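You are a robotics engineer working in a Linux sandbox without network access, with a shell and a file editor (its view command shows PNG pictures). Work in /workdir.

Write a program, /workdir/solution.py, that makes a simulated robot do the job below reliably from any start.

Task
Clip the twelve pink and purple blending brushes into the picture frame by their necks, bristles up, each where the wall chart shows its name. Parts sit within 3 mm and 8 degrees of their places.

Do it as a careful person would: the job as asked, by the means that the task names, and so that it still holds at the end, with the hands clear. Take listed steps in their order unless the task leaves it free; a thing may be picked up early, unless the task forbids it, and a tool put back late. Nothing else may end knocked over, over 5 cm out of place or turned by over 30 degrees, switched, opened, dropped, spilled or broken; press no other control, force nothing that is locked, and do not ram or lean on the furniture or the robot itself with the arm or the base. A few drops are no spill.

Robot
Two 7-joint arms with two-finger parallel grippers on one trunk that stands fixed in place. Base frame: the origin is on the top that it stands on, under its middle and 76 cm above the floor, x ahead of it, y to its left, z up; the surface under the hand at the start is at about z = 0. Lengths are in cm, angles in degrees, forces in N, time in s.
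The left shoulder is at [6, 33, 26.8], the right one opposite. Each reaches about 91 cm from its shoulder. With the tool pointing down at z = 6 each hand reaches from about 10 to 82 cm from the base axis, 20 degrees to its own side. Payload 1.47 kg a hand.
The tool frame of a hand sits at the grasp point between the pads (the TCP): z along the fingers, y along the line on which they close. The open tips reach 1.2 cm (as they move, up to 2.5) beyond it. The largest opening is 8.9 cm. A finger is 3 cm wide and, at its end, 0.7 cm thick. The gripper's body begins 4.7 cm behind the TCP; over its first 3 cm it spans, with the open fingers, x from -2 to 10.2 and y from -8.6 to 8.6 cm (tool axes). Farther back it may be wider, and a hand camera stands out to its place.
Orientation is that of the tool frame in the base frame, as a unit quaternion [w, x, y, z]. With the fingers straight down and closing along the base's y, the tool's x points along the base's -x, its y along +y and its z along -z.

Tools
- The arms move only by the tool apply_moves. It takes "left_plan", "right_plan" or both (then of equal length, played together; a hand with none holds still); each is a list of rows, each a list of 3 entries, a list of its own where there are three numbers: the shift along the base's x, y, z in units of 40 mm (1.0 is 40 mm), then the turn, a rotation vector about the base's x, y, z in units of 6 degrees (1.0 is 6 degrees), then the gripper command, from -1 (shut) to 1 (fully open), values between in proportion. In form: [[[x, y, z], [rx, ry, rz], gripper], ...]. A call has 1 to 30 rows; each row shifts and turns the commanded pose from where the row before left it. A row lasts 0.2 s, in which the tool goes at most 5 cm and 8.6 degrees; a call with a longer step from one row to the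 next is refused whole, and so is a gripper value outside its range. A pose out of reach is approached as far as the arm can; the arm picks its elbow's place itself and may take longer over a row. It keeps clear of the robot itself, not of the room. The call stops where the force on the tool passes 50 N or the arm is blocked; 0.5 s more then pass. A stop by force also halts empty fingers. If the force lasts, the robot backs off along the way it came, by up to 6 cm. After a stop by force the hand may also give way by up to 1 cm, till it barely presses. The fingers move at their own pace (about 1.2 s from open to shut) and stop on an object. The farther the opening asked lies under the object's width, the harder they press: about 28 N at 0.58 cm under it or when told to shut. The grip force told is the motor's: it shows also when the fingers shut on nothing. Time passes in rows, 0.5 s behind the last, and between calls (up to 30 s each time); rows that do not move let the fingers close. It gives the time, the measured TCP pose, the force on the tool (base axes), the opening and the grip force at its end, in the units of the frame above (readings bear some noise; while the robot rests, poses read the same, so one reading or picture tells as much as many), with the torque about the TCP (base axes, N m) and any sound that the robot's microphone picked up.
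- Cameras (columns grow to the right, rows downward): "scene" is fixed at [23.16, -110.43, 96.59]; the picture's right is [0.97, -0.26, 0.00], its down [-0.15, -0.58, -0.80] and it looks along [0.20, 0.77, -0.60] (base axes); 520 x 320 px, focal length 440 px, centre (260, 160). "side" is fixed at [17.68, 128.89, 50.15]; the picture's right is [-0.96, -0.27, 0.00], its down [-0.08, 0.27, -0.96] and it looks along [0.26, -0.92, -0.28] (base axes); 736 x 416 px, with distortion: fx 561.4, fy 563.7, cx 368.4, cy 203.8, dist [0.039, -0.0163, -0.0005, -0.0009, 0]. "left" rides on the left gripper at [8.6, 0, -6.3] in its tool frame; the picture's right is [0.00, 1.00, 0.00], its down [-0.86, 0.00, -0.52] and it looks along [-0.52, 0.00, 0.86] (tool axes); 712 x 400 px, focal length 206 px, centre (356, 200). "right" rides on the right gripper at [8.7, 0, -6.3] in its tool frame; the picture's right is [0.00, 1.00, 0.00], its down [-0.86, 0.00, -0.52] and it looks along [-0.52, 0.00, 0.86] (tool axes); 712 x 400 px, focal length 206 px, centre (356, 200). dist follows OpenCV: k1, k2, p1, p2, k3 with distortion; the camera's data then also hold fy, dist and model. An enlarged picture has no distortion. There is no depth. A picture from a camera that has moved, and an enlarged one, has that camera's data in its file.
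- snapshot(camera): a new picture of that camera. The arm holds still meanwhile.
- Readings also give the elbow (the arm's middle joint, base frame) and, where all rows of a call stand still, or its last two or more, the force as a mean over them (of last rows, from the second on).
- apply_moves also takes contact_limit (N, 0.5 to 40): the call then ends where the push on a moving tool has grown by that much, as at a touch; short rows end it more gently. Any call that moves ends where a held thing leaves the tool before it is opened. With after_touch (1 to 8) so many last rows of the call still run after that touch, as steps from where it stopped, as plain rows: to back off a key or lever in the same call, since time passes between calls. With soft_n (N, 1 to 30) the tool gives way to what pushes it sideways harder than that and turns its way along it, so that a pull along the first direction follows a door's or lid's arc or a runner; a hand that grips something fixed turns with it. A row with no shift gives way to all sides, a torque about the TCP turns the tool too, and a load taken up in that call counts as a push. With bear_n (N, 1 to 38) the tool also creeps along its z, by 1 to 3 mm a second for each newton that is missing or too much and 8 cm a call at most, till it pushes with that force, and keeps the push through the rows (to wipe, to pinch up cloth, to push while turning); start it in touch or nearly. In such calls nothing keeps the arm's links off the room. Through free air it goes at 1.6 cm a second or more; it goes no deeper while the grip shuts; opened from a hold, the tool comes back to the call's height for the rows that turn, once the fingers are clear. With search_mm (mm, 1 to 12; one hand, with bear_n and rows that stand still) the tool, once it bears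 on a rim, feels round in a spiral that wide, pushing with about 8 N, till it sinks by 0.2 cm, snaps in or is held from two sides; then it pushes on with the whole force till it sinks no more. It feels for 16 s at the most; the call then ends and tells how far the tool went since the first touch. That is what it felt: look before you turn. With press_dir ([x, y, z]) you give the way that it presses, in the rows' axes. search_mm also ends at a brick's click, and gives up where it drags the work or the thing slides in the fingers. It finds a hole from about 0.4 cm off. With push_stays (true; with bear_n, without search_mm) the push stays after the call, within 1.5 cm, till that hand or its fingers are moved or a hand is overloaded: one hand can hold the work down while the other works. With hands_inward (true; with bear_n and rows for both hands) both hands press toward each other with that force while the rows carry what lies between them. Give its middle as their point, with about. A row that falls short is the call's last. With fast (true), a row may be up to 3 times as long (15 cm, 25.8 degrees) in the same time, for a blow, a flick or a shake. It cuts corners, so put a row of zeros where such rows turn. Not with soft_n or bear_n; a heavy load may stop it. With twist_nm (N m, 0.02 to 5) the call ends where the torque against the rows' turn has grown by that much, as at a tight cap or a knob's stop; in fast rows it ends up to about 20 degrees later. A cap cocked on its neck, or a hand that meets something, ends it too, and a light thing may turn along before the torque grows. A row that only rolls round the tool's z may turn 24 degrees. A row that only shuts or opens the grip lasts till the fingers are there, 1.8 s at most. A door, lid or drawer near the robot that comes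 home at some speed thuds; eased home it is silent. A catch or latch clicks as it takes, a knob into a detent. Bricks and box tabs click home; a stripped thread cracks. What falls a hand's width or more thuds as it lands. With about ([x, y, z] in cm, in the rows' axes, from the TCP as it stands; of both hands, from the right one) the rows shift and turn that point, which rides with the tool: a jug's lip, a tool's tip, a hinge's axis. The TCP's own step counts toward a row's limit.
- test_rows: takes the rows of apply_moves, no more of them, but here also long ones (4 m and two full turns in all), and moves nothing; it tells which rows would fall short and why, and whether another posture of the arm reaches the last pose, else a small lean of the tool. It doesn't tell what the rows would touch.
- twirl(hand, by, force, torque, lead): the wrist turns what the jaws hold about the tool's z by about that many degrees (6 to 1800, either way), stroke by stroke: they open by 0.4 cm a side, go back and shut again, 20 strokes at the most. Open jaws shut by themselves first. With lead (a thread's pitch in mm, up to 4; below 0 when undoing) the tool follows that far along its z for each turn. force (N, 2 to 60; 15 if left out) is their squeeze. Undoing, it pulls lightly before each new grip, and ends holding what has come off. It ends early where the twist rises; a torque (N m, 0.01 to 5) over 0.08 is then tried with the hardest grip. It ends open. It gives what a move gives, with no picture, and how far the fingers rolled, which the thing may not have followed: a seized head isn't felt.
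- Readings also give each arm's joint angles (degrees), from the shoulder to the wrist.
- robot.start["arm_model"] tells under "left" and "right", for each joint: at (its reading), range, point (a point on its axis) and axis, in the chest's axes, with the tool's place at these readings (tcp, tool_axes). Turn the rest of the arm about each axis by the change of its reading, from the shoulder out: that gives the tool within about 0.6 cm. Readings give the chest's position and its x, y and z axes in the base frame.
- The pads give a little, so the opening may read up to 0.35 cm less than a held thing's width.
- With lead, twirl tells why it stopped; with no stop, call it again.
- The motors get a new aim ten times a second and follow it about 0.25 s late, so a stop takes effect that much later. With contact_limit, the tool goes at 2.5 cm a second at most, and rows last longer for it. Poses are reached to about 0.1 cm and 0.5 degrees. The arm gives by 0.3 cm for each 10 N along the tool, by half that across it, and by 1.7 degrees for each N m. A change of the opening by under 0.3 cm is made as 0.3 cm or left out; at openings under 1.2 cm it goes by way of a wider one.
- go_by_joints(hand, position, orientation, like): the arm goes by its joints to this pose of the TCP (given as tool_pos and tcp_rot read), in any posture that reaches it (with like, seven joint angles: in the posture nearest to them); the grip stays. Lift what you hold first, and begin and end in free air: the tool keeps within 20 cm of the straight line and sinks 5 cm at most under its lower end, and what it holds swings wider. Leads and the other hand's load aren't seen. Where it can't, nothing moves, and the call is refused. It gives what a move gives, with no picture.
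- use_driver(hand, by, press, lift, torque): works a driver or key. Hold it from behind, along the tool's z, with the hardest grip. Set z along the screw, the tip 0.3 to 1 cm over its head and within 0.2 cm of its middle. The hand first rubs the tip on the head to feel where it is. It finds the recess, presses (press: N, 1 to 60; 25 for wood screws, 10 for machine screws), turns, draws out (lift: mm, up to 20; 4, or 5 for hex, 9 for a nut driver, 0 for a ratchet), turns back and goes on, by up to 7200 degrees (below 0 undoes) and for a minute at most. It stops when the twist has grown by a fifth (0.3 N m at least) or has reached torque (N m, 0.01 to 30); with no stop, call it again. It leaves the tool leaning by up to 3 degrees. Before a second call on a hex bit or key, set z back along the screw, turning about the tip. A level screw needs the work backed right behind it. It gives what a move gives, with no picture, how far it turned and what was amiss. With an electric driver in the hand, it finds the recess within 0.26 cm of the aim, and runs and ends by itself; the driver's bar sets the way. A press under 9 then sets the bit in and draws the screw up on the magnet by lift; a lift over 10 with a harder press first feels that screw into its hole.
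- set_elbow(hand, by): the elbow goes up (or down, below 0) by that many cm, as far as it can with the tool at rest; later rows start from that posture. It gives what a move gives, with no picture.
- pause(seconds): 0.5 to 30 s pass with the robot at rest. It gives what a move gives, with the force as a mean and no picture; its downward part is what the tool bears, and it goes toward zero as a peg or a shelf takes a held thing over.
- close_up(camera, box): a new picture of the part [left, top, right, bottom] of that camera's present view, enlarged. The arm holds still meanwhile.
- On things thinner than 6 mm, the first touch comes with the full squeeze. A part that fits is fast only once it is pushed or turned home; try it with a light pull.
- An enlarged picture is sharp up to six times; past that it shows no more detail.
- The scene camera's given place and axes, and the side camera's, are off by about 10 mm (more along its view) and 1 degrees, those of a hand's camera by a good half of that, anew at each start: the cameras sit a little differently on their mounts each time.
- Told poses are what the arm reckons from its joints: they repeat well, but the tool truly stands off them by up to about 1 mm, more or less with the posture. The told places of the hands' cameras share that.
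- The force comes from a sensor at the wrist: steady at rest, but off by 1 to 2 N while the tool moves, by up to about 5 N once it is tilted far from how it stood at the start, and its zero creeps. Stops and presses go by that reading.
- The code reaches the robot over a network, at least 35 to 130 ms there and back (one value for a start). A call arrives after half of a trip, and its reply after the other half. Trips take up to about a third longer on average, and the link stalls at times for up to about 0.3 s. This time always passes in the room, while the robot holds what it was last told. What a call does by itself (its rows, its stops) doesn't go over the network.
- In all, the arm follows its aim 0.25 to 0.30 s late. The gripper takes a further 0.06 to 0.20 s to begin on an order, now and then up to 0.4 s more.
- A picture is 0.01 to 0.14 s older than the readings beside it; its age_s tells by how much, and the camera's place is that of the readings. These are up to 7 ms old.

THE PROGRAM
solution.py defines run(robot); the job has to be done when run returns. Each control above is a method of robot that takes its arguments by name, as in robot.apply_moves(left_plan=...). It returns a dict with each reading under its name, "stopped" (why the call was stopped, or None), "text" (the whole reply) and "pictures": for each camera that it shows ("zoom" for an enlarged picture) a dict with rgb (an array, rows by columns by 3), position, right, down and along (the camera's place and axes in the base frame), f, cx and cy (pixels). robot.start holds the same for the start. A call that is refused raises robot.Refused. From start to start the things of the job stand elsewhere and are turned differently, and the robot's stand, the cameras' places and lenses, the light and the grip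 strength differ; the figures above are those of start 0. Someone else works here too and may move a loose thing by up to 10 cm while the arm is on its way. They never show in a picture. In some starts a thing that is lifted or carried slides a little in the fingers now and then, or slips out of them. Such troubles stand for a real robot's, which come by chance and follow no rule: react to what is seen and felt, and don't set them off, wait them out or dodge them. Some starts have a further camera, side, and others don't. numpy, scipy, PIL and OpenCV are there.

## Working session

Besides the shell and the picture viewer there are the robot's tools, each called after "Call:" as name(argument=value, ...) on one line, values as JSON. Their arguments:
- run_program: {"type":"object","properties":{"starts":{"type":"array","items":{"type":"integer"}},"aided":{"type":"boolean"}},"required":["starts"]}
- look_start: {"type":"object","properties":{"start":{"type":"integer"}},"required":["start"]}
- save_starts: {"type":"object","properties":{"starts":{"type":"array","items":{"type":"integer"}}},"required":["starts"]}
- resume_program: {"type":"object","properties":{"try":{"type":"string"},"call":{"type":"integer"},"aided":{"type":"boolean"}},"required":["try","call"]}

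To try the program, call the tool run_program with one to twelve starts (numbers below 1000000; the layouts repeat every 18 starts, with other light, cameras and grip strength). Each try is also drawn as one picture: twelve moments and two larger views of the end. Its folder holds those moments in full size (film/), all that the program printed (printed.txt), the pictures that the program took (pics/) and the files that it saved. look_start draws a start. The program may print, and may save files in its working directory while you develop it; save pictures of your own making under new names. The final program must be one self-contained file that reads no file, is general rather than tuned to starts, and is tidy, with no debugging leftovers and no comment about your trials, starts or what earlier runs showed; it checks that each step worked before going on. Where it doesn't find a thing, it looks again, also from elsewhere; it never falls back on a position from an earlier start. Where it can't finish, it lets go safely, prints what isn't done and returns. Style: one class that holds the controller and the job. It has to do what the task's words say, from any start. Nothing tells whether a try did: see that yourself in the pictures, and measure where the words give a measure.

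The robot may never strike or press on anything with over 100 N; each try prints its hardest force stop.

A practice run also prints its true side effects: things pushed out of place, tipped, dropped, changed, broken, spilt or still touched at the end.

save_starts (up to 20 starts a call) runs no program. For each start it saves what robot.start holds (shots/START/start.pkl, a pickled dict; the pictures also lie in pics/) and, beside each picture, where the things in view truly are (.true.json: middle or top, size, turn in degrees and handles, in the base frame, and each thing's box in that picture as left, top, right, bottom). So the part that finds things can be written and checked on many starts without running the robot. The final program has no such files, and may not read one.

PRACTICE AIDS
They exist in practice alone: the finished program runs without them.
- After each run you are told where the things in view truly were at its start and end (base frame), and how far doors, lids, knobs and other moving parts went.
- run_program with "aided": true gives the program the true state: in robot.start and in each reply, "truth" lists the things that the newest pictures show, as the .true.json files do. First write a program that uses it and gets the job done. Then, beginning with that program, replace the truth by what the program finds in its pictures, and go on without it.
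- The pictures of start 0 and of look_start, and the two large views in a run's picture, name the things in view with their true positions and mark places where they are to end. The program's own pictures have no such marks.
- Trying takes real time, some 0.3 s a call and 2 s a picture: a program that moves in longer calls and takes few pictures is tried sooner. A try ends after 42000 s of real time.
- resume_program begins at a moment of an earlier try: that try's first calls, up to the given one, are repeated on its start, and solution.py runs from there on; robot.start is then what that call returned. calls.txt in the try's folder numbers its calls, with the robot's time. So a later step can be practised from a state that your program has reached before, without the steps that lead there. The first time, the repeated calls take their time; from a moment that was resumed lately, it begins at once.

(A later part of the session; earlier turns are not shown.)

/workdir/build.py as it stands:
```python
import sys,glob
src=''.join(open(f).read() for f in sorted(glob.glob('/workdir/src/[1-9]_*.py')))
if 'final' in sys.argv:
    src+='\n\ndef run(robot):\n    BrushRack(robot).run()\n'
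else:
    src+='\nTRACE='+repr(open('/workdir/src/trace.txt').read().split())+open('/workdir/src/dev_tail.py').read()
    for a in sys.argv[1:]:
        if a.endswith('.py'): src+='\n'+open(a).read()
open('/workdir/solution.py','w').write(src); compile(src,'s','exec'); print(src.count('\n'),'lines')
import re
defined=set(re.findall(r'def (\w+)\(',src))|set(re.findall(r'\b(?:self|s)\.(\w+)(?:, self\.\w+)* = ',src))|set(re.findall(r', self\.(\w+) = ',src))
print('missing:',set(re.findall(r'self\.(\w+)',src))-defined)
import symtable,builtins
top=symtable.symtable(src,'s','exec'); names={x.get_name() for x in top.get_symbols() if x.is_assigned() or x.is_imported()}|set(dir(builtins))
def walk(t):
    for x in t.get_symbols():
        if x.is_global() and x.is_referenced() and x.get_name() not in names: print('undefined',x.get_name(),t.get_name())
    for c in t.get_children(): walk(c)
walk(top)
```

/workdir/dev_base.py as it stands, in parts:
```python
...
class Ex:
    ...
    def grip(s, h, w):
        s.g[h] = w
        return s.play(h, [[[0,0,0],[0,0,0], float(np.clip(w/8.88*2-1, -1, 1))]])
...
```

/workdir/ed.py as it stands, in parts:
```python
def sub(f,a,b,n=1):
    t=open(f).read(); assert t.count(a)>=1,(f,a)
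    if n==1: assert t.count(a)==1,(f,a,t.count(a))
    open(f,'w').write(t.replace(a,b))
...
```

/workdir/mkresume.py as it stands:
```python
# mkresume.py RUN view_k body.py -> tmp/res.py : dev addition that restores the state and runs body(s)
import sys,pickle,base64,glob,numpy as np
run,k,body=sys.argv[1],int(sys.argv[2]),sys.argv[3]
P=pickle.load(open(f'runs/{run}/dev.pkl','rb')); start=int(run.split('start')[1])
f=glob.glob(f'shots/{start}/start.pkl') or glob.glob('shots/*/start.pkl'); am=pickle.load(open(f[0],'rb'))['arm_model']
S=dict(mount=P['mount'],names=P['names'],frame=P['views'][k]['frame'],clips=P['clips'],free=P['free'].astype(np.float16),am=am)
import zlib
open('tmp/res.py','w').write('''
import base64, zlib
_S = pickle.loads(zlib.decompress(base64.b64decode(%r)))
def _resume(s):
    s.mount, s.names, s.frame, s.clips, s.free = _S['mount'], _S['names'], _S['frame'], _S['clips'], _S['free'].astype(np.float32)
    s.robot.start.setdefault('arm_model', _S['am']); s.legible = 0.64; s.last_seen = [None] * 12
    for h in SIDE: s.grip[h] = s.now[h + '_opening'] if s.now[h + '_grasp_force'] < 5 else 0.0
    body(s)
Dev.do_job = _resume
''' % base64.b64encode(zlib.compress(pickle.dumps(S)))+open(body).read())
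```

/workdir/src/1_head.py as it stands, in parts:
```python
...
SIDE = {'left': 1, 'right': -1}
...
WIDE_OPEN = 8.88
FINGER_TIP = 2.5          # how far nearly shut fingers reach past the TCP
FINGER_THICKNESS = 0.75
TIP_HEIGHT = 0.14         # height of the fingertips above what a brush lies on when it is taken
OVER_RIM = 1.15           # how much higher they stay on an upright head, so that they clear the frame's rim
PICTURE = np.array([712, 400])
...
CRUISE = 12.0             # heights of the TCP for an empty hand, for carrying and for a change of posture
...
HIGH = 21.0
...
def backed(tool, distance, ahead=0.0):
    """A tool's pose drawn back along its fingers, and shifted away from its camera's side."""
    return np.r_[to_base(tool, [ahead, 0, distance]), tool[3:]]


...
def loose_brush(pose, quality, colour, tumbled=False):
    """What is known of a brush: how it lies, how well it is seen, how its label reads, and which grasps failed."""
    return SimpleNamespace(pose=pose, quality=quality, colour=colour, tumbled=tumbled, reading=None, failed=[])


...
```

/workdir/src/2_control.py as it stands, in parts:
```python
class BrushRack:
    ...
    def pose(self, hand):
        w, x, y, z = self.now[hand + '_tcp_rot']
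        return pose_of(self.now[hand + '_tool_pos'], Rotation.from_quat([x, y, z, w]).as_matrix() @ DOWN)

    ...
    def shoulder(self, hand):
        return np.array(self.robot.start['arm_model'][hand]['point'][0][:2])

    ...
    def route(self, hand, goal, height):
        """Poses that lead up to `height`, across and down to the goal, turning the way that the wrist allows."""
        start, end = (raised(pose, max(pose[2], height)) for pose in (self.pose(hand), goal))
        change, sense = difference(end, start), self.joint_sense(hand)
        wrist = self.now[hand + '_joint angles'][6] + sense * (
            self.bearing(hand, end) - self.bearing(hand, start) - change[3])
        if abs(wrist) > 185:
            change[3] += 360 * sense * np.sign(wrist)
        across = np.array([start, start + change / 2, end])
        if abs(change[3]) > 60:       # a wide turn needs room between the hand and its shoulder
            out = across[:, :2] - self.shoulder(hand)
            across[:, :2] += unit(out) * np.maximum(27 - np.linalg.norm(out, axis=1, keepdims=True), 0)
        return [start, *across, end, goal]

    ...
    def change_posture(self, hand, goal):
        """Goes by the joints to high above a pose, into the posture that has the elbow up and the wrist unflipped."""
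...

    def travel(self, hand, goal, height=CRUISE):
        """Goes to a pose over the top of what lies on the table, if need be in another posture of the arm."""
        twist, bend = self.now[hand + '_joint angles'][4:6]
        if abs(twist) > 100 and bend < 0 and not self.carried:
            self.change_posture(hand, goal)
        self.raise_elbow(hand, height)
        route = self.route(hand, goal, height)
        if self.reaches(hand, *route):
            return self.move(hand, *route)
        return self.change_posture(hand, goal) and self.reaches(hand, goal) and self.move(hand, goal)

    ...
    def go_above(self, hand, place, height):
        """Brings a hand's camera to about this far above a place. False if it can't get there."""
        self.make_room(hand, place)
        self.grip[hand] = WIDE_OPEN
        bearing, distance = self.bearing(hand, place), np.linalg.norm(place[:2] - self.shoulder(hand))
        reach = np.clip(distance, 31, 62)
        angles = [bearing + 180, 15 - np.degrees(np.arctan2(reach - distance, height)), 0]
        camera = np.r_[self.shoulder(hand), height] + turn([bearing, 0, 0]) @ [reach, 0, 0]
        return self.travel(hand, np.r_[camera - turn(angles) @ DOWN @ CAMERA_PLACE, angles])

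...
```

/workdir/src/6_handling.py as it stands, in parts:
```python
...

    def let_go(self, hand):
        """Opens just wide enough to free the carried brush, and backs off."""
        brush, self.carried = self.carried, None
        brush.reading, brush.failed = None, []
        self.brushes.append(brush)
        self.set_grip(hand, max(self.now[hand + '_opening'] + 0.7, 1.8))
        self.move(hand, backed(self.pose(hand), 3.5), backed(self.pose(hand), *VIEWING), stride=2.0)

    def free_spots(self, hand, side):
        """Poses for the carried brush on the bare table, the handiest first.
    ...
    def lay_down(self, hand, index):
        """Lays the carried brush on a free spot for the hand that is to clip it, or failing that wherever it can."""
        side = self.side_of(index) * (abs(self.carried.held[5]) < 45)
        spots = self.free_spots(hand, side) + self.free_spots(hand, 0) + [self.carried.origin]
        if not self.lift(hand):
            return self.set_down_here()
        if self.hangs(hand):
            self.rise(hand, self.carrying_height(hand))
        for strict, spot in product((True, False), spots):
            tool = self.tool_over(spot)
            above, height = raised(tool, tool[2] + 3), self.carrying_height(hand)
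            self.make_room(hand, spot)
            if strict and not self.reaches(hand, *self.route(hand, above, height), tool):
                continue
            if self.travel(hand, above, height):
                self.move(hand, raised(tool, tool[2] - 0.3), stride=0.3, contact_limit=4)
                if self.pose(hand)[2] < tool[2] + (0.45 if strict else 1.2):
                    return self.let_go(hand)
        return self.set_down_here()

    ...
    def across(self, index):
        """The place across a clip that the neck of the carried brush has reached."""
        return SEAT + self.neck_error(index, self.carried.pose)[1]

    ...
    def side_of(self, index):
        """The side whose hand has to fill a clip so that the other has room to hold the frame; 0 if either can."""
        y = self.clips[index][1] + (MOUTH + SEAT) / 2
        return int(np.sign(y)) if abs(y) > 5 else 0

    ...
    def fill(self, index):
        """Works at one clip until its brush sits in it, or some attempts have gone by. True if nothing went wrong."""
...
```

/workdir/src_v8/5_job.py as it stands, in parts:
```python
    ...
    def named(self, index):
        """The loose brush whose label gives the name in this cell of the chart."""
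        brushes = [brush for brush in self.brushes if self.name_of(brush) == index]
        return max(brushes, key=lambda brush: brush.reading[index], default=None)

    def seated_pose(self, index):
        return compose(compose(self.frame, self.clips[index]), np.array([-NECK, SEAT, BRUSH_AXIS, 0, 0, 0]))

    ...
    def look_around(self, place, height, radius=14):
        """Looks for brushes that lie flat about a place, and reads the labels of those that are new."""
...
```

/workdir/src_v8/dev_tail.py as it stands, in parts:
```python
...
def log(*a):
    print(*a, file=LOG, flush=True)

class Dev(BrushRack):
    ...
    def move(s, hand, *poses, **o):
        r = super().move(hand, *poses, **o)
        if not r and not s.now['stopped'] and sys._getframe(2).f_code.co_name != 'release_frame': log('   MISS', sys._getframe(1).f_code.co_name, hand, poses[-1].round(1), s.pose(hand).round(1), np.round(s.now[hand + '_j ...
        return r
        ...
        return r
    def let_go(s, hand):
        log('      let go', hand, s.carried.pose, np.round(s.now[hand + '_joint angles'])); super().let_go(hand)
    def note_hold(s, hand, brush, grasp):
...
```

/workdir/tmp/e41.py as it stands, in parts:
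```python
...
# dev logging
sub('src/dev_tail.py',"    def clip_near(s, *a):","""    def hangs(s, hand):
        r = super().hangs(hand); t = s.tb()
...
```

View /workdir/tmp/m.png

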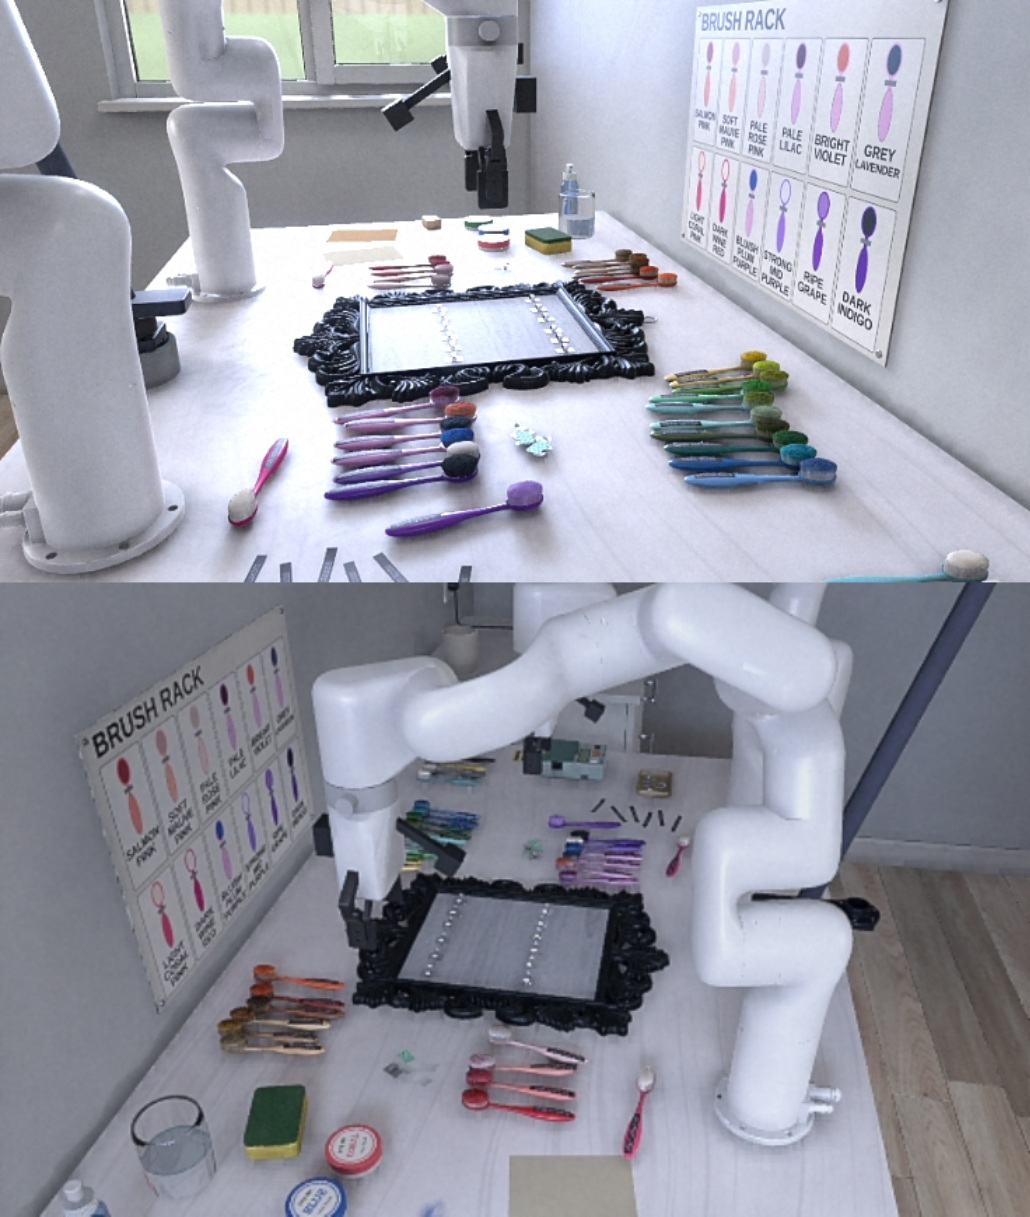

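```bash
cd /workdir && cat > tmp/e2.py <<'EOF'
import sys; sys.path.insert(0,'/workdir')
from ed import *
sub(C, """        if abs(change[3]) > 60:       # a wide turn needs room between the hand and its shoulder
            out = across[:, :2] - self.shoulder(hand)
""", """        if abs(change[3]) > 60:       # a wide turn needs room between the wrist and its shoulder
            out = np.array([backed(pose, WRIST)[:2] for pose in across]) - self.shoulder(hand)
""")
sub(H, """FINGER_THICKNESS = 0.75
""", """FINGER_THICKNESS = 0.75
WRIST = 24.0              # how far the wrist is behind the TCP
""")
sub(C, '''    def travel(self, hand, goal, height=CRUISE):
''', '''    def unwind(self, hand):
        """Turns back an upper arm that has wound round its shoulder, at a reach where it stands upright."""
        if abs(self.now[hand + '_joint angles'][2]) > 85:
            place = np.r_[self.shoulder(hand) + [42, 11 * SIDE[hand]], HIGH, 180, 0, 0]
            if self.move(hand, *self.route(hand, place, CRUISE)):
                self.change_posture(hand, place)

    def travel(self, hand, goal, height=CRUISE):
''')
sub(C, """        self.grip[hand] = WIDE_OPEN
        bearing, distance =""", """        self.grip[hand] = WIDE_OPEN
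        self.unwind(hand)
        bearing, distance =""")
sub(K, """        side = self.side_of(index) * (abs(self.carried.held[5]) < 45)
        spots = self.free_spots(hand, side) + self.free_spots(hand, 0) + [self.carried.origin]
""", """        brush, failed = self.carried, self.carried.failed
        side = self.side_of(index) * (abs(brush.held[5]) < 45)
        spots = self.free_spots(hand, side) + self.free_spots(hand, 0) + [brush.origin]
""")
sub(K, """                    return self.let_go(hand)
""", """                    return self.let_go(hand, failed if spot is brush.origin else ())
""")
sub(K, '''    def let_go(self, hand):
        """Opens just wide enough to free the carried brush, and backs off."""
        brush, self.carried = self.carried, None
        brush.reading, brush.failed = None, []
''', '''    def let_go(self, hand, failed=()):
        """Opens just wide enough to free the carried brush, and backs off. failed are grasps to avoid next time."""
        brush, self.carried = self.carried, None
        brush.reading, brush.failed = None, list(failed)
''')
sub('/workdir/src/dev_tail.py' if False else 'dev_tail', '', '') if False else None
EOF
python tmp/e2.py; cat ed.py; sed -i 's/    def let_go(s, hand):/    def let_go(s, hand, *a):/; s/super().let_go(hand)/super().let_go(hand, *a)/' src/dev_tail.py; grep -n "let_go" src/dev_tail.py; awk '$2>310 && $2<318' runs/044_start177/calls.txt; ls tmp/*.py; cat tmp/body*.py | head -40
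```

```text
def sub(f,a,b,n=1):
    t=open(f).read(); assert t.count(a)>=1,(f,a)
    if n==1: assert t.count(a)==1,(f,a,t.count(a))
    open(f,'w').write(t.replace(a,b))
def between(f,a,b,new):
    t=open(f).read(); i=t.index(a); j=t.index(b,i) if b else len(t); open(f,'w').write(t[:i]+new+t[j:])
H,C,V,R,J,K='src/1_head.py','src/2_control.py','src/3_vision.py','src/4_reading.py','src/5_job.py','src/6_handling.py'
83:    def let_go(s, hand, *a):
84:        log('      let go', hand, s.carried.pose, np.round(s.now[hand + '_joint angles'])); super().let_go(hand, *a)
265 310.6 s apply_moves
266 312.3 s apply_moves
267 312.3 s close_up
268 312.5 s test_rows
269 315.5 s apply_moves
270 315.6 s snapshot
271 317.7 s apply_moves
272 317.7 s test_rows
tmp/3_old.py
tmp/b1.py
tmp/drop.py
tmp/e1.py
tmp/e2.py
tmp/e3.py
tmp/e4.py
tmp/e40.py
tmp/e41.py
tmp/e42.py
tmp/e43.py
tmp/e5.py
tmp/final_v3.py
tmp/full.py
tmp/inject.py
tmp/probe.py
tmp/probe1.py
tmp/probe2.py
tmp/res.py
tmp/roll.py
tmp/sixth.py
tmp/smoke.py
tmp/tight.py
tmp/tumble.pycat: 'tmp/body*.py': No such file or directory
```

```bash
cd /workdir && cat > tmp/b1.py <<'EOF'

def body(s):
    s.clipped = {0, 1, 2}
    n = len(s.views); s.glare = {h: 0.0 for h in SIDE}
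    log('joints', np.round(s.now['left_joint angles']), s.pose('left'))
    s.unwind('left')
    log('joints', np.round(s.now['left_joint angles']), s.pose('left'), s.now['text'][:300])
    for x in (-9, -25): s.look_around(s.frame[:2] + [x, 31], 28)
    s.last_seen = [s.named(k) or loose_brush(s.seated_pose(k), 0.5, np.zeros(3)) for k in range(12)]
    for k in s.clipped: s.last_seen[k].held = np.zeros(6)
    s.fill(6)
EOF
python mkresume.py 044_start177 86 tmp/b1.py && python build.py tmp/res.py
```

```text
1808 lines
missing: set()
undefined __class__ g
```

Call:
resume_program(try="044_start177", call=267, aided=true)

```text
start 177: the program ran to its end; ended at 417 s after 111 calls; force stops 0; side effects: none; picture: runs/045_start177/film.png
truly, at the start (base frame, cm): blending brush middle [37.4, 40.5, 1.2], turned -1.0 degrees; blending brush middle [37.8, 36.9, 1.2], turned 8.0 degrees; blending brush middle [38.2, 32.4, 1.2], turned -8.0 degrees; blending brush middle [32.5, -12.9, 1.2], turned 9.0 degrees; blending brush middle [33.7, -16.0, 1.2], turned -5.0 degrees; blending brush middle [32.8, -19.4, 1.2], turned -1.0 degrees; blending brush middle [17.9, 38.6, 1.2], turned -69.0 degrees; blending brush middle [20.0, -24.0, 1.2], turned 100.0 degrees; blending brush middle [32.6, -22.3, 1.2], turned 1.0 degrees; blending brush middle [32.9, -25.3, 1.2], turned 5.0 degrees; blending brush middle [38.0, -33.2, 1.2], turned 17.0 degrees; blending brush middle [32.2, -27.9, 1.2], turned 4.0 degrees; sixth upper clip tongue middle [55.7, -1.3, 1.6], turned to -0.0 degrees (shut 0.0, open 28.0); fifth upper clip tongue middle [55.9, 2.4, 1.6], turned to -0.0 degrees (shut 0.0, open 28.0); first lower clip tongue middle [40.4, 18.4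, 1.6], turned to -0.0 degrees (shut 0.0, open 28.0); loose clip tongue middle [45.7, -20.5, 0.7], turned to -0.0 degrees (shut 0.0, open 28.0)
truly, at the end (base frame, cm): blending brush middle [52.6, 19.5, 2.1], turned 2.0 degrees; blending brush middle [52.8, 15.1, 2.1], turned 1.0 degrees; blending brush middle [52.8, 10.8, 2.1], turned 0.0 degrees; blending brush middle [32.5, -12.9, 1.2], turned 9.0 degrees; blending brush middle [33.7, -16.0, 1.2], turned -5.0 degrees; blending brush middle [32.8, -19.4, 1.2], turned -1.0 degrees; blending brush middle [37.4, 18.5, 2.1], turned 0.0 degrees; blending brush middle [20.0, -24.0, 1.2], turned 100.0 degrees; blending brush middle [32.6, -22.3, 1.2], turned 1.0 degrees; blending brush middle [32.9, -25.3, 1.2], turned 5.0 degrees; blending brush middle [38.0, -33.2, 1.2], turned 17.0 degrees; blending brush middle [32.2, -27.9, 1.2], turned 4.0 degrees; next key middle [38.3, -57.8, 4.2], slid to -0.0 (shut 0.0, open 0.3); blending brush middle [37.1, 44.2, 1.2], turned -1.0 degrees; label strip middle [35.8, -43.6, 0.1], its own corners [[36.3, -40.3, 0.3], [34.5, -46.6, 0.3], [35.3, -46.9, 0.3], [37.1, -40.6, 0.3]], 100% lying open; loose clip tongue middle [25.7, -51.7, 1.1], turned to -0.0 degrees (shut 0.0, open 28.0)
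truly, parts that move: sixth upper clip tongue turns from 0 (shut) to 28 (open) degrees: -0 at the start, -0 to -0 on the way, -0 at the end; fifth upper clip tongue turns from 0 (shut) to 28 (open) degrees: -0 at the start, -0 to -0 on the way, -0 at the end; first lower clip tongue turns from 0 (shut) to 28 (open) degrees: -0 at the start, -0 to -0 on the way, -0 at the end; loose clip tongue turns from 0 (shut) to 28 (open) degrees: -0 at the start, -0 to -0 on the way, -0 at the end; loose clip tongue turns from 0 (shut) to 28 (open) degrees: -0 at the start, -0 to -0 on the way, -0 at the end; loose clip tongue turns from 0 (shut) to 28 (open) degrees: -0 at the start, -0 to -0 on the way, -0 at the end; second lower clip tongue turns from 0 (shut) to 28 (open) degrees: -0 at the start, -0 to -0 on the way, -0 at the end; third lower clip tongue turns from 0 (shut) to 28 (open) degrees: -0 at the start, -0 to -0 on the way, -0 at the end
Not done: clips [4, 5, 6, 8, 9, 10, 11, 12].
real 241 clock 416.9 views 16 calls 57
```

```bash
cd /workdir && cut -c1-280 runs/045_start177/log.txt | head -40; tail -112 runs/045_start177/calls.txt | head -8
```

```text
joints [ 148.  -20. -117.  129.  -27.   45.   50.] [  45.57   10.67    9.11 -178.85   -0.11   -0.46]
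   BY JOINTS left [48. 44. 21.] [ -9.  -6.  -5. 126.  -0.  59. -14.]
joints [ -9.  -6.  -5. 126.  -0.  59. -14.] [ 47.99  43.99  21.08 179.89   0.11   0.23] clock: 318.4
left_tool_pos: [47.99, 43.99, 21.08]
left_tcp_rot: [0.002, 1.0, -0.001, 0.001]
left_force: [-0.8, 0.1, 0.1]
left_wrist_torque: [-0.01, -0.1, -0.01]
left_opening: 2.51
left_grasp_force: 0.0
left_joint angles: [-9.4, -5.6, -5.2, 126.2, -0.3, 59.4, -14.5]
left_elbow: [8.18, 33.89, 56.49]
r
   MISS travel right [ 40.5   4.3  29.7 227.3  15.    0. ] [  40.1    4.1   28.3 -132.5   15.7    0.6] [ 67.  -7. -19. 120.  -4.  51.   3.] clock: 331.2 left_tool_pos: [24.57, 41.7, 19.78] left_tcp_rot: [0.043, 0.955, 0.212, -0.203] left_force: [-0.8, 0.2, -0.2] left_wrist_torque
   355s v6 take left [ 17.81  38.77   0.58 -68.98  -0.    -0.09] (-6.0, 180, 20) op 1.72 q 0.8
         true take [ 17.9  38.6   1.2 -69.    0. ] seen-true [-0.09  0.17  0.    0.02]
      let go left [ 17.97  54.96   0.52 -89.99   0.18   0.31] [  25.  -40. -100.  145.  -39.   57. -130.]
   BY JOINTS left [48. 44. 21.] [ -6.  -6.  -8. 126.  -1.  59. -14.]
   386s v9 take left [ 17.86  54.97   0.58 -90.65   0.     0.  ] (-3.7, 180, 0) op 1.85 q 0.63
         true take [ 18.   54.8   1.2 -90.    0. ] seen-true [-0.14  0.17 -0.   -0.65]
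   ELBOW 388.6 left [ -11.  -39.  -60.  162.  -45.   50. -123.] [ -50.  -23.  -17.  164.  -10.   38. -148.]
      sight [-0.02 -2.47  3.04  0.26] frame+ [-0.   0.1] held [  -3.75   -0.18   -2.04 -179.88    0.16    0.  ] op 1.85 F [-0.3, 0.2, -0.3] Fh [-4.1, -4.1, 20.1] q [0.64 0.4 ]
         true  [37.4 16.   5.1  1.   0. ] seen-true [-0.17  0.14  0.02 -0.54]
      tip -0.42 F [-1.0, -0.4, 0.1] tool [ 33.47  18.44   4.14 179.89   0.34  -0.11] q [-34. -14.  68. 160.  28.  28.   8.]
      sight [ 0.06 -1.85  0.03  0.03] frame+ [0.02 0.  ] held [  -3.75   -0.18   -2.01 -179.65   -0.26   -0.  ] op 1.85 F [-0.6, -0.2, 1.3] Fh [-4.6, -4.1, 20.1] q [0.74 0.64]
         true  [37.5 16.7  2.1  1.   0. ] seen-true [-0.17  0.08  0.03 -0.76]
      push 0.06 F [-0.6, -0.2, 1.3]
      sight [-0.05  0.01  0.03  0.3 ] frame+ [-0.02  0.02] held [  -3.75   -0.14   -2.01 -179.84   -0.25    0.  ] op 1.85 F [-0.5, 0.0, 0.1] Fh [-3.4, -3.0, 19.4] q [0.45 0.64]
         true  [37.4 18.6  2.1  1.   0. ] seen-true [-0.2   0.04  0.03 -0.49]
      let go left [37.19 18.64  1.51  0.51  0.09 -0.34] [-36. -12.  69. 160.  26.  27.   9.]
      sight [ 0.02 -0.04  0.    0.15] frame+ [0. 0.] held [  -3.75   -0.14   -2.01 -179.84   -0.25    0.  ] op 2.51 F [-0.4, 0.2, -0.1] Fh [-3.5, -3.9, 21.5] q [0.5  0.45]
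         true  [37.4 18.5  2.1  0.   0. ] seen-true [-0.14  0.1   0.    0.36]
408s [670] v15 FILL 6 True frame [44.98  9.31  0.9   0.21  0.    0.  ]
mount {'left': array([-0.36,  0.11, -0.15, -0.92,  0.12,  0.13]), 'right': array([ 0.15, -0.21,  0.63, -0.35,  0.53,  0.25])} frame [44.98  9.31  0.9   0.21  0.    0.  ]
clips [55.67 19.56  3.21 55.68 15.12  1.21 55.78 10.71  0.71 55.78  6.07 -0.79 55.83  2.63 -0.29 55.68 -1.02 -0.29 40.37 18.49  0.21 40.52 14.55 -0.79 40.48 10.65  0.71 40.63  6.71 -0.29 40.71  3.05  1.71 40.44 -0.57 -0.79]
loose [37.13 44.37  0.58 -1.3  -0.    0.  ] 0.52 (11, array([0.53, 0.56]))
267 312.3 s close_up
268 315.2 s apply_moves
269 318.4 s go_by_joints
270 318.5 s test_rows
271 320.5 s apply_moves
272 320.5 s snapshot
273 321.4 s close_up
274 321.5 s test_rows
```

```bash
cd /workdir && python build.py
```

```text
1787 lines
missing: set()
undefined __class__ g
```

Call:
run_program(starts=[178,179,180,181,182,195], aided=true)

```text
start 178: the program ran to its end; ended at 775 s after 736 calls; force stops 0; side effects: none; picture: runs/046_start178/film.png
truly, at the start (base frame, cm): blending brush middle [37.4, 35.5, 1.2], turned -1.0 degrees; blending brush middle [37.8, 31.9, 1.2], turned 8.0 degrees; blending brush middle [36.6, 27.6, 1.2], turned -11.0 degrees; blending brush middle [32.5, -17.9, 1.2], turned 9.0 degrees; blending brush middle [33.7, -21.0, 1.2], turned -5.0 degrees; blending brush middle [32.8, -24.4, 1.2], turned -1.0 degrees; blending brush middle [18.8, 35.5, 1.2], turned -81.0 degrees; blending brush middle [18.8, -29.7, 1.2], turned -90.0 degrees; blending brush middle [32.6, -27.3, 1.2], turned 1.0 degrees; blending brush middle [32.9, -30.3, 1.2], turned 5.0 degrees; blending brush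 middle [36.0, -37.9, 1.2], turned 21.0 degrees; blending brush middle [31.7, -32.8, 1.2], turned 3.0 degrees; sixth lower clip tongue middle [40.4, -5.7, 1.6], turned to -0.0 degrees (shut 0.0, open 28.0); fifth lower clip tongue middle [40.7, -2.1, 1.6], turned to -0.0 degrees (shut 0.0, open 28.0); sixth upper clip tongue middle [55.7, -6.3, 1.6], turned to -0.0 degrees (shut 0.0, open 28.0); fourth lower clip tongue middle [40.6, 1.6, 1.6], turned to -0.0 degrees (shut 0.0, open 28.0)
truly, at the end (base frame, cm): blending brush middle [52.6, 14.5, 2.1], turned 2.0 degrees; blending brush middle [52.7, 10.2, 2.1], turned 1.0 degrees; blending brush middle [52.8, 5.7, 2.1], turned 1.0 degrees; blending brush middle [52.8, 1.0, 2.1], turned 0.0 degrees; blending brush middle [52.9, -2.4, 2.1], turned 0.0 degrees; blending brush middle [52.6, -6.0, 2.1], turned 0.0 degrees; blending brush middle [37.3, 13.5, 2.1], turned -1.0 degrees; blending brush middle [37.5, 9.6, 2.1], turned -1.0 degrees; blending brush middle [37.5, 5.6, 2.1], turned 0.0 degrees; blending brush middle [37.6, 1.7, 2.1], turned 1.0 degrees; blending brush middle [37.6, -2.0, 2.1], turned 2.0 degrees; blending brush middle [37.4, -5.6, 2.1], turned -1.0 degrees; label strip middle [31.2, -45.6, 0.1], its own corners [[29.1, -42.5, 0.1], [32.5, -49.1, 0.1], [33.3, -48.7, 0.1], [29.9, -42.1, 0.1]], 100% lying open; label strip middle [35.8, -48.6, 0.1], its own corners [[36.3, -45.3, 0.3], [34.5, -51.6, 0.3], [35.3, -51.9, 0.3], [37.1, -45.6, 0.3]], 100% lying open; label strip middle [28.0, -46.3, 0.0], its own corners [[26.6, -42.8, 0.1], [28.5, -50.1, 0.1], [29.3, -49.8, 0.1], [27.5, -42.6, 0.1]], 100% lying open; blank card middle [30.0, 51.5, 0.0], turned -86.0 degrees
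truly, parts that move: sixth lower clip tongue turns from 0 (shut) to 28 (open) degrees: -0 at the start, -0 to -0 on the way, -0 at the end; fifth lower clip tongue turns from 0 (shut) to 28 (open) degrees: -0 at the start, -0 to -0 on the way, -0 at the end; sixth upper clip tongue turns from 0 (shut) to 28 (open) degrees: -0 at the start, -0 to 3.5 on the way, -0 at the end; fourth lower clip tongue turns from 0 (shut) to 28 (open) degrees: -0 at the start, -0 to -0 on the way, -0 at the end; loose clip tongue turns from 0 (shut) to 28 (open) degrees: -0 at the start, -0 to -0 on the way, -0 at the end; loose clip tongue turns from 0 (shut) to 28 (open) degrees: -0 at the start, -0 to -0 on the way, -0 at the end; loose clip tongue turns from 0 (shut) to 28 (open) degrees: -0 at the start, -0 to -0 on the way, -0 at the end; first lower clip tongue turns from 0 (shut) to 28 (open) degrees: -0 at the start, -0 to -0 on the way, -0 at the end
Clip 3: the fingers did not get the brush.
All twelve brushes are clipped in.
real 2244 clock 774.9 views 191 calls 514

start 179: the program ran to its end; ended at 697 s after 602 calls; force stops 0; side effects: none; picture: runs/046_start179/film.png
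truly, at the start (base frame, cm): blending brush middle [37.4, 35.5, 1.2], turned -1.0 degrees; blending brush middle [37.8, 31.9, 1.2], turned 8.0 degrees; blending brush middle [38.2, 27.5, 1.2], turned -7.0 degrees; blending brush middle [32.5, -17.9, 1.2], turned 9.0 degrees; blending brush middle [33.1, -20.6, 1.2], turned 2.0 degrees; blending brush middle [32.8, -24.4, 1.2], turned -1.0 degrees; blending brush middle [22.4, 37.8, 1.2], turned -87.0 degrees; blending brush middle [19.9, -24.0, 1.2], turned -90.0 degrees; blending brush middle [32.6, -27.3, 1.2], turned 1.0 degrees; blending brush middle [32.9, -30.3, 1.2], turned 5.0 degrees; blending brush middle [39.7, -38.2, 1.2], turned 9.0 degrees; blending brush middle [31.2, -33.0, 1.2], turned 2.0 degrees; sixth lower clip tongue middle [40.4, -5.7, 1.6], turned to -0.0 degrees (shut 0.0, open 28.0); fifth lower clip tongue middle [40.7, -2.1, 1.6], turned to -0.0 degrees (shut 0.0, open 28.0); loose clip tongue middle [45.7, -25.5, 0.7], turned to -0.0 degrees (shut 0.0, open 28.0); sixth upper clip tongue middle [55.7, -6.3, 1.6], turned to -0.0 degrees (shut 0.0, open 28.0)
truly, at the end (base frame, cm): blending brush middle [52.6, 14.4, 2.1], turned 2.0 degrees; blending brush middle [52.7, 10.1, 2.1], turned 1.0 degrees; blending brush middle [52.8, 5.6, 2.1], turned 0.0 degrees; blending brush middle [52.8, 1.1, 2.1], turned 0.0 degrees; blending brush middle [52.8, -2.5, 2.1], turned 0.0 degrees; blending brush middle [52.7, -6.2, 2.1], turned -1.0 degrees; blending brush middle [37.3, 13.5, 2.1], turned 0.0 degrees; blending brush middle [37.4, 9.5, 2.1], turned -1.0 degrees; blending brush middle [37.5, 5.7, 2.1], turned 1.0 degrees; blending brush middle [37.6, 1.7, 2.1], turned 0.0 degrees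; blending brush middle [37.6, -2.1, 2.1], turned 1.0 degrees; blending brush middle [37.4, -5.6, 2.1], turned 0.0 degrees; label strip middle [31.2, -45.6, 0.1], its own corners [[29.1, -42.5, 0.1], [32.5, -49.1, 0.1], [33.3, -48.7, 0.1], [29.9, -42.1, 0.1]], 100% lying open; label strip middle [35.8, -48.6, 0.1], its own corners [[36.3, -45.3, 0.3], [34.5, -51.6, 0.3], [35.3, -51.9, 0.3], [37.1, -45.6, 0.3]], 100% lying open; label strip middle [28.0, -46.3, 0.0], its own corners [[26.6, -42.8, 0.1], [28.5, -50.1, 0.1], [29.3, -49.8, 0.1], [27.5, -42.6, 0.1]], 100% lying open; blank card middle [30.0, 51.5, 0.0], turned -86.0 degrees
truly, parts that move: sixth lower clip tongue turns from 0 (shut) to 28 (open) degrees: -0 at the start, -0 to -0 on the way, -0 at the end; fifth lower clip tongue turns from 0 (shut) to 28 (open) degrees: -0 at the start, -0 to -0 on the way, -0 at the end; loose clip tongue turns from 0 (shut) to 28 (open) degrees: -0 at the start, -0 to -0 on the way, -0 at the end; sixth upper clip tongue turns from 0 (shut) to 28 (open) degrees: -0 at the start, -0 to -0 on the way, -0 at the end; fourth lower clip tongue turns from 0 (shut) to 28 (open) degrees: -0 at the start, -0 to -0 on the way, -0 at the end; loose clip tongue turns from 0 (shut) to 28 (open) degrees: -0 at the start, -0 to -0 on the way, -0 at the end; loose clip tongue turns from 0 (shut) to 28 (open) degrees: -0 at the start, -0 to -0 on the way, -0 at the end; first lower clip tongue turns from 0 (shut) to 28 (open) degrees: -0 at the start, -0 to -0 on the way, -0 at the end
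All twelve brushes are clipped in.
real 2058 clock 696.6 views 163 calls 458

start 180: the program ran to its end; ended at 684 s after 644 calls; force stops 0; side effects: none; picture: runs/046_start180/film.png
truly, at the start (base frame, cm): blending brush middle [37.4, 35.5, 1.2], turned -1.0 degrees; blending brush middle [37.8, 31.9, 1.2], turned 8.0 degrees; blending brush middle [36.6, 27.6, 1.2], turned -11.0 degrees; blending brush middle [32.5, -17.9, 1.2], turned 9.0 degrees; blending brush middle [33.7, -21.0, 1.2], turned -5.0 degrees; blending brush middle [32.8, -24.4, 1.2], turned -1.0 degrees; blending brush middle [20.8, 33.1, 1.2], turned -66.0 degrees; blending brush middle [19.6, -24.1, 1.2], turned -77.0 degrees; blending brush middle [32.6, -27.3, 1.2], turned 1.0 degrees; blending brush middle [32.9, -30.3, 1.2], turned 5.0 degrees; blending brush middle [37.8, -38.5, 1.2], turned 14.0 degrees; blending brush middle [32.2, -32.9, 1.2], turned 4.0 degrees; first lower clip tongue middle [40.4, 13.4, 1.6], turned to -0.0 degrees (shut 0.0, open 28.0); second lower clip tongue middle [40.5, 9.5, 1.6], turned to -0.0 degrees (shut 0.0, open 28.0); third lower clip tongue middle [40.5, 5.5, 1.6], turned to -0.0 degrees (shut 0.0, open 28.0); first upper clip tongue middle [55.8, 14.4, 1.6], turned to -0.0 degrees (shut 0.0, open 28.0)
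truly, at the end (base frame, cm): blending brush middle [52.7, 14.7, 2.1], turned 2.0 degrees; blending brush middle [52.7, 10.3, 2.1], turned 1.0 degrees; blending brush middle [52.8, 5.9, 2.1], turned 1.0 degrees; blending brush middle [52.8, 1.3, 2.1], turned -1.0 degrees; blending brush middle [52.8, -2.3, 2.1], turned 0.0 degrees; blending brush middle [52.7, -5.8, 2.1], turned 1.0 degrees; blending brush middle [37.3, 13.8, 2.1], turned -1.0 degrees; blending brush middle [37.4, 9.8, 2.1], turned -1.0 degrees; blending brush middle [37.4, 5.7, 2.1], turned 0.0 degrees; blending brush middle [37.6, 1.8, 2.1], turned 1.0 degrees; blending brush middle [37.7, -1.9, 2.1], turned 1.0 degrees; blending brush middle [37.4, -5.5, 2.1], turned 0.0 degrees; label strip middle [31.2, -45.6, 0.1], its own corners [[29.1, -42.5, 0.1], [32.5, -49.1, 0.1], [33.3, -48.7, 0.1], [29.9, -42.1, 0.1]], 100% lying open; label strip middle [35.8, -48.6, 0.1], its own corners [[36.3, -45.3, 0.3], [34.5, -51.6, 0.3], [35.3, -51.9, 0.3], [37.1, -45.6, 0.3]], 100% lying open; label strip middle [28.0, -46.3, 0.0], its own corners [[26.6, -42.8, 0.1], [28.5, -50.1, 0.1], [29.3, -49.8, 0.1], [27.5, -42.6, 0.1]], 100% lying open; blank card middle [30.0, 51.5, 0.0], turned -86.0 degrees
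truly, parts that move: first lower clip tongue turns from 0 (shut) to 28 (open) degrees: -0 at the start, -0 to 6.6 on the way, -0 at the end; second lower clip tongue turns from 0 (shut) to 28 (open) degrees: -0 at the start, -0 to 0.8 on the way, -0 at the end; third lower clip tongue turns from 0 (shut) to 28 (open) degrees: -0 at the start, -0 to -0 on the way, -0 at the end; first upper clip tongue turns from 0 (shut) to 28 (open) degrees: -0 at the start, -0 to 8 on the way, -0 at the end; fourth lower clip tongue turns from 0 (shut) to 28 (open) degrees: -0 at the start, -0 to -0 on the way, -0 at the end; loose clip tongue turns from 0 (shut) to 28 (open) degrees: -0 at the start, -0 to -0 on the way, -0 at the end; loose clip tongue turns from 0 (shut) to 28 (open) degrees: -0 at the start, -0 to -0 on the way, -0 at the end; loose clip tongue turns from 0 (shut) to 28 (open) degrees: -0 at the start, -0 to -0 on the way, -0 at the end
All twelve brushes are clipped in.
real 2038 clock 684.1 views 178 calls 488

start 181: the program ran to its end; ended at 885 s after 726 calls; force stops 0; side effects: none; picture: runs/046_start181/film.png
truly, at the start (base frame, cm): blending brush middle [37.4, 45.5, 1.2], turned -1.0 degrees; blending brush middle [37.8, 41.9, 1.2], turned 8.0 degrees; blending brush middle [37.5, 37.7, 1.2], turned -10.0 degrees; blending brush middle [32.5, -7.9, 1.2], turned 9.0 degrees; blending brush middle [33.7, -11.0, 1.2], turned -5.0 degrees; blending brush middle [32.8, -14.4, 1.2], turned -1.0 degrees; blending brush middle [21.8, 43.6, 1.2], turned -107.0 degrees; blending brush middle [20.3, -15.3, 1.2], turned -86.0 degrees; blending brush middle [32.6, -17.3, 1.2], turned 1.0 degrees; blending brush middle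 [32.9, -20.3, 1.2], turned 5.0 degrees; blending brush middle [31.5, -28.0, 1.2], turned 8.0 degrees; blending brush middle [32.2, -22.9, 1.2], turned 4.0 degrees; first lower clip tongue middle [40.4, 23.4, 1.6], turned to -0.0 degrees (shut 0.0, open 28.0); blending brush middle [37.1, 49.2, 1.2], turned -1.0 degrees; backing paper middle [50.7, 43.4, 0.1], its own corners [[49.6, 44.3, 0.3], [49.5, 42.7, 0.3], [51.9, 42.5, 0.1], [52.0, 44.0, 0.1]], 100% lying open; second lower clip tongue middle [40.5, 19.5, 1.6], turned to -0.0 degrees (shut 0.0, open 28.0)
truly, at the end (base frame, cm): blending brush middle [52.8, 24.7, 2.1], turned 2.0 degrees; blending brush middle [52.8, 20.2, 2.1], turned 1.0 degrees; blending brush middle [52.8, 15.8, 2.1], turned -1.0 degrees; blending brush middle [52.8, 11.1, 2.1], turned -1.0 degrees; blending brush middle [52.9, 7.7, 2.1], turned -1.0 degrees; blending brush middle [52.7, 4.0, 2.1], turned -1.0 degrees; blending brush middle [37.5, 23.7, 2.1], turned -1.0 degrees; blending brush middle [37.6, 19.8, 2.1], turned -1.0 degrees; blending brush middle [37.5, 15.8, 2.1], turned 1.0 degrees; blending brush middle [37.6, 11.9, 2.1], turned 0.0 degrees; blending brush middle [37.6, 8.0, 2.1], turned 2.0 degrees; blending brush middle [37.4, 4.5, 2.1], turned 0.0 degrees; next key middle [38.3, -52.8, 4.2], slid to -0.0 (shut 0.0, open 0.3); print key middle [38.3, -56.5, 4.2], slid to -0.0 (shut 0.0, open 0.3); loose clip tongue middle [25.7, -46.7, 1.1], turned to -0.0 degrees (shut 0.0, open 28.0); blending brush middle [37.1, 49.2, 1.2], turned -1.0 degrees
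truly, parts that move: first lower clip tongue turns from 0 (shut) to 28 (open) degrees: -0 at the start, -0 to 9.5 on the way, -0 at the end; second lower clip tongue turns from 0 (shut) to 28 (open) degrees: -0 at the start, -0 to 7.2 on the way, -0 at the end; sixth upper clip tongue turns from 0 (shut) to 28 (open) degrees: -0 at the start, -0 to -0 on the way, -0 at the end; sixth lower clip tongue turns from 0 (shut) to 28 (open) degrees: -0 at the start, -0 to -0 on the way, -0 at the end; loose clip tongue turns from 0 (shut) to 28 (open) degrees: -0 at the start, -0 to -0 on the way, -0 at the end; loose clip tongue turns from 0 (shut) to 28 (open) degrees: -0 at the start, -0 to -0 on the way, -0 at the end; loose clip tongue turns from 0 (shut) to 28 (open) degrees: -0 at the start, -0 to -0 on the way, -0 at the end; loose clip tongue turns from 0 (shut) to 28 (open) degrees: -0 at the start, -0 to -0 on the way, -0 at the end
Clip 7: the brush does not sit in its place.
Clip 11: the brush does not sit in its place.
All twelve brushes are clipped in.
real 2338 clock 884.6 views 214 calls 568

start 182: the program ran to its end; ended at 822 s after 751 calls; force stops 0; side effects: none; picture: runs/046_start182/film.png
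truly, at the start (base frame, cm): blending brush middle [37.4, 35.5, 1.2], turned -1.0 degrees; blending brush middle [37.8, 31.9, 1.2], turned 8.0 degrees; blending brush middle [36.8, 27.4, 1.2], turned -9.0 degrees; blending brush middle [32.5, -17.9, 1.2], turned 9.0 degrees; blending brush middle [33.7, -21.0, 1.2], turned -5.0 degrees; blending brush middle [32.8, -24.4, 1.2], turned -1.0 degrees; blending brush middle [21.1, 36.4, 1.2], turned -42.0 degrees; blending brush middle [18.5, -24.8, 1.2], turned -82.0 degrees; blending brush middle [32.6, -27.3, 1.2], turned 1.0 degrees; blending brush middle [32.9, -30.3, 1.2], turned 5.0 degrees; blending brush middle [39.8, -38.0, 1.2], turned 7.0 degrees; blending brush middle [32.2, -32.9, 1.2], turned 4.0 degrees; sixth lower clip tongue middle [40.4, -5.7, 1.6], turned to -0.0 degrees (shut 0.0, open 28.0); fifth lower clip tongue middle [40.7, -2.1, 1.6], turned to -0.0 degrees (shut 0.0, open 28.0); first lower clip tongue middle [40.4, 13.4, 1.6], turned to -0.0 degrees (shut 0.0, open 28.0); fourth lower clip tongue middle [40.6, 1.6, 1.6], turned to -0.0 degrees (shut 0.0, open 28.0)
truly, at the end (base frame, cm): blending brush middle [52.6, 14.4, 2.1], turned 2.0 degrees; blending brush middle [52.8, 10.1, 2.1], turned 1.0 degrees; blending brush middle [52.8, 5.6, 2.1], turned 0.0 degrees; blending brush middle [52.8, 1.1, 2.1], turned -1.0 degrees; blending brush middle [52.8, -2.4, 2.1], turned 0.0 degrees; blending brush middle [52.6, -6.2, 2.1], turned -1.0 degrees; blending brush middle [37.3, 13.5, 2.1], turned 0.0 degrees; blending brush middle [37.5, 9.5, 2.1], turned -1.0 degrees; blending brush middle [37.5, 5.7, 2.1], turned 0.0 degrees; blending brush middle [37.5, 1.7, 2.1], turned 0.0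 degrees; blending brush middle [37.6, -2.0, 2.1], turned 2.0 degrees; blending brush middle [37.3, -5.6, 2.1], turned -1.0 degrees; label strip middle [31.2, -45.6, 0.1], its own corners [[29.1, -42.5, 0.1], [32.5, -49.1, 0.1], [33.3, -48.7, 0.1], [29.9, -42.1, 0.1]], 100% lying open; label strip middle [35.8, -48.6, 0.1], its own corners [[36.3, -45.3, 0.3], [34.5, -51.6, 0.3], [35.3, -51.9, 0.3], [37.1, -45.6, 0.3]], 100% lying open; label strip middle [28.0, -46.3, 0.0], its own corners [[26.6, -42.8, 0.1], [28.5, -50.1, 0.1], [29.3, -49.8, 0.1], [27.5, -42.6, 0.1]], 100% lying open; blank card middle [30.0, 51.5, 0.0], turned -86.0 degrees
truly, parts that move: sixth lower clip tongue turns from 0 (shut) to 28 (open) degrees: -0 at the start, -0 to -0 on the way, -0 at the end; fifth lower clip tongue turns from 0 (shut) to 28 (open) degrees: -0 at the start, -0 to -0 on the way, -0 at the end; first lower clip tongue turns from 0 (shut) to 28 (open) degrees: -0 at the start, -0 to -0 on the way, -0 at the end; fourth lower clip tongue turns from 0 (shut) to 28 (open) degrees: -0 at the start, -0 to -0 on the way, -0 at the end; loose clip tongue turns from 0 (shut) to 28 (open) degrees: -0 at the start, -0 to -0 on the way, -0 at the end; loose clip tongue turns from 0 (shut) to 28 (open) degrees: -0 at the start, -0 to -0 on the way, -0 at the end; loose clip tongue turns from 0 (shut) to 28 (open) degrees: -0 at the start, -0 to -0 on the way, -0 at the end; second lower clip tongue turns from 0 (shut) to 28 (open) degrees: -0 at the start, -0 to -0 on the way, -0 at the end
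Clip 5: the fingers did not get the brush.
Clip 11: the brush slipped out of the fingers.
All twelve brushes are clipped in.
real 2339 clock 821.6 views 206 calls 563

start 195: the program ran to its end; ended at 717 s after 625 calls; force stops 0; side effects: none; picture: runs/046_start195/film.png
truly, at the start (base frame, cm): blending brush middle [37.4, 40.5, 1.2], turned -1.0 degrees; blending brush middle [37.7, 36.9, 1.2], turned 8.0 degrees; blending brush middle [38.2, 32.4, 1.2], turned -8.0 degrees; blending brush middle [32.5, -12.9, 1.2], turned 9.0 degrees; blending brush middle [33.7, -16.0, 1.2], turned -5.0 degrees; blending brush middle [32.8, -19.4, 1.2], turned -1.0 degrees; blending brush middle [17.9, 38.6, 1.2], turned -69.0 degrees; blending brush middle [20.0, -24.0, 1.2], turned 100.0 degrees; blending brush middle [32.6, -22.3, 1.2], turned 1.0 degrees; blending brush middle [32.9, -25.3, 1.2], turned 5.0 degrees; blending brush middle [38.0, -33.2, 1.2], turned 17.0 degrees; blending brush middle [32.2, -27.9, 1.2], turned 4.0 degrees; backing paper middle [50.7, 38.4, 0.1], its own corners [[49.6, 39.3, 0.3], [49.5, 37.7, 0.3], [51.8, 37.5, 0.1], [52.0, 39.0, 0.1]], 100% lying open; blending brush middle [37.1, 44.3, 1.2], turned -1.0 degrees; backing paper middle [50.9, 40.9, 0.1], its own corners [[50.2, 42.2, 0.2], [49.4, 40.8, 0.2], [51.5, 39.6, 0.2], [52.3, 41.0, 0.2]], 100% lying open; backing paper middle [53.2, 39.1, 0.1], its own corners [[51.9, 38.4, 0.1], [53.3, 37.6, 0.1], [54.4, 39.7, 0.4], [53.1, 40.5, 0.4]], 100% lying open
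truly, at the end (base frame, cm): blending brush middle [52.6, 19.4, 2.1], turned 2.0 degrees; blending brush middle [52.7, 15.0, 2.1], turned 1.0 degrees; blending brush middle [52.7, 10.6, 2.1], turned 0.0 degrees; blending brush middle [52.7, 6.1, 2.1], turned -1.0 degrees; blending brush middle [52.9, 2.5, 2.1], turned 0.0 degrees; blending brush middle [52.6, -1.1, 2.1], turned -1.0 degrees; blending brush middle [37.3, 18.5, 2.1], turned 0.0 degrees; blending brush middle [37.4, 14.6, 2.1], turned -1.0 degrees; blending brush middle [37.6, 10.6, 2.1], turned 0.0 degrees; blending brush middle [37.5, 6.6, 2.1], turned 1.0 degrees; blending brush middle [37.6, 3.0, 2.1], turned 0.0 degrees; blending brush middle [37.4, -0.5, 2.1], turned -1.0 degrees; next key middle [38.3, -57.8, 4.2], slid to -0.0 (shut 0.0, open 0.3); blending brush middle [37.1, 44.3, 1.2], turned -1.0 degrees; label strip middle [35.8, -43.6, 0.1], its own corners [[36.3, -40.3, 0.3], [34.5, -46.6, 0.3], [35.3, -46.9, 0.3], [37.1, -40.6, 0.3]], 100% lying open; loose clip tongue middle [25.7, -51.7, 1.1], turned to -0.0 degrees (shut 0.0, open 28.0)
truly, parts that move: fifth lower clip tongue turns from 0 (shut) to 28 (open) degrees: -0 at the start, -0 to -0 on the way, -0 at the end; loose clip tongue turns from 0 (shut) to 28 (open) degrees: -0 at the start, -0 to -0 on the way, -0 at the end; loose clip tongue turns from 0 (shut) to 28 (open) degrees: -0 at the start, -0 to -0 on the way, -0 at the end; loose clip tongue turns from 0 (shut) to 28 (open) degrees: -0 at the start, -0 to -0 on the way, -0 at the end; first lower clip tongue turns from 0 (shut) to 28 (open) degrees: -0 at the start, -0 to -0 on the way, -0 at the end; loose clip tongue turns from 0 (shut) to 28 (open) degrees: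 -0 at the start, -0 to -0 on the way, -0 at the end; second lower clip tongue turns from 0 (shut) to 28 (open) degrees: -0 at the start, -0 to -0 on the way, -0 at the end; third lower clip tongue turns from 0 (shut) to 28 (open) degrees: -0 at the start, -0 to -0 on the way, -0 at the end
All twelve brushes are clipped in.
real 2144 clock 717.1 views 165 calls 459
```

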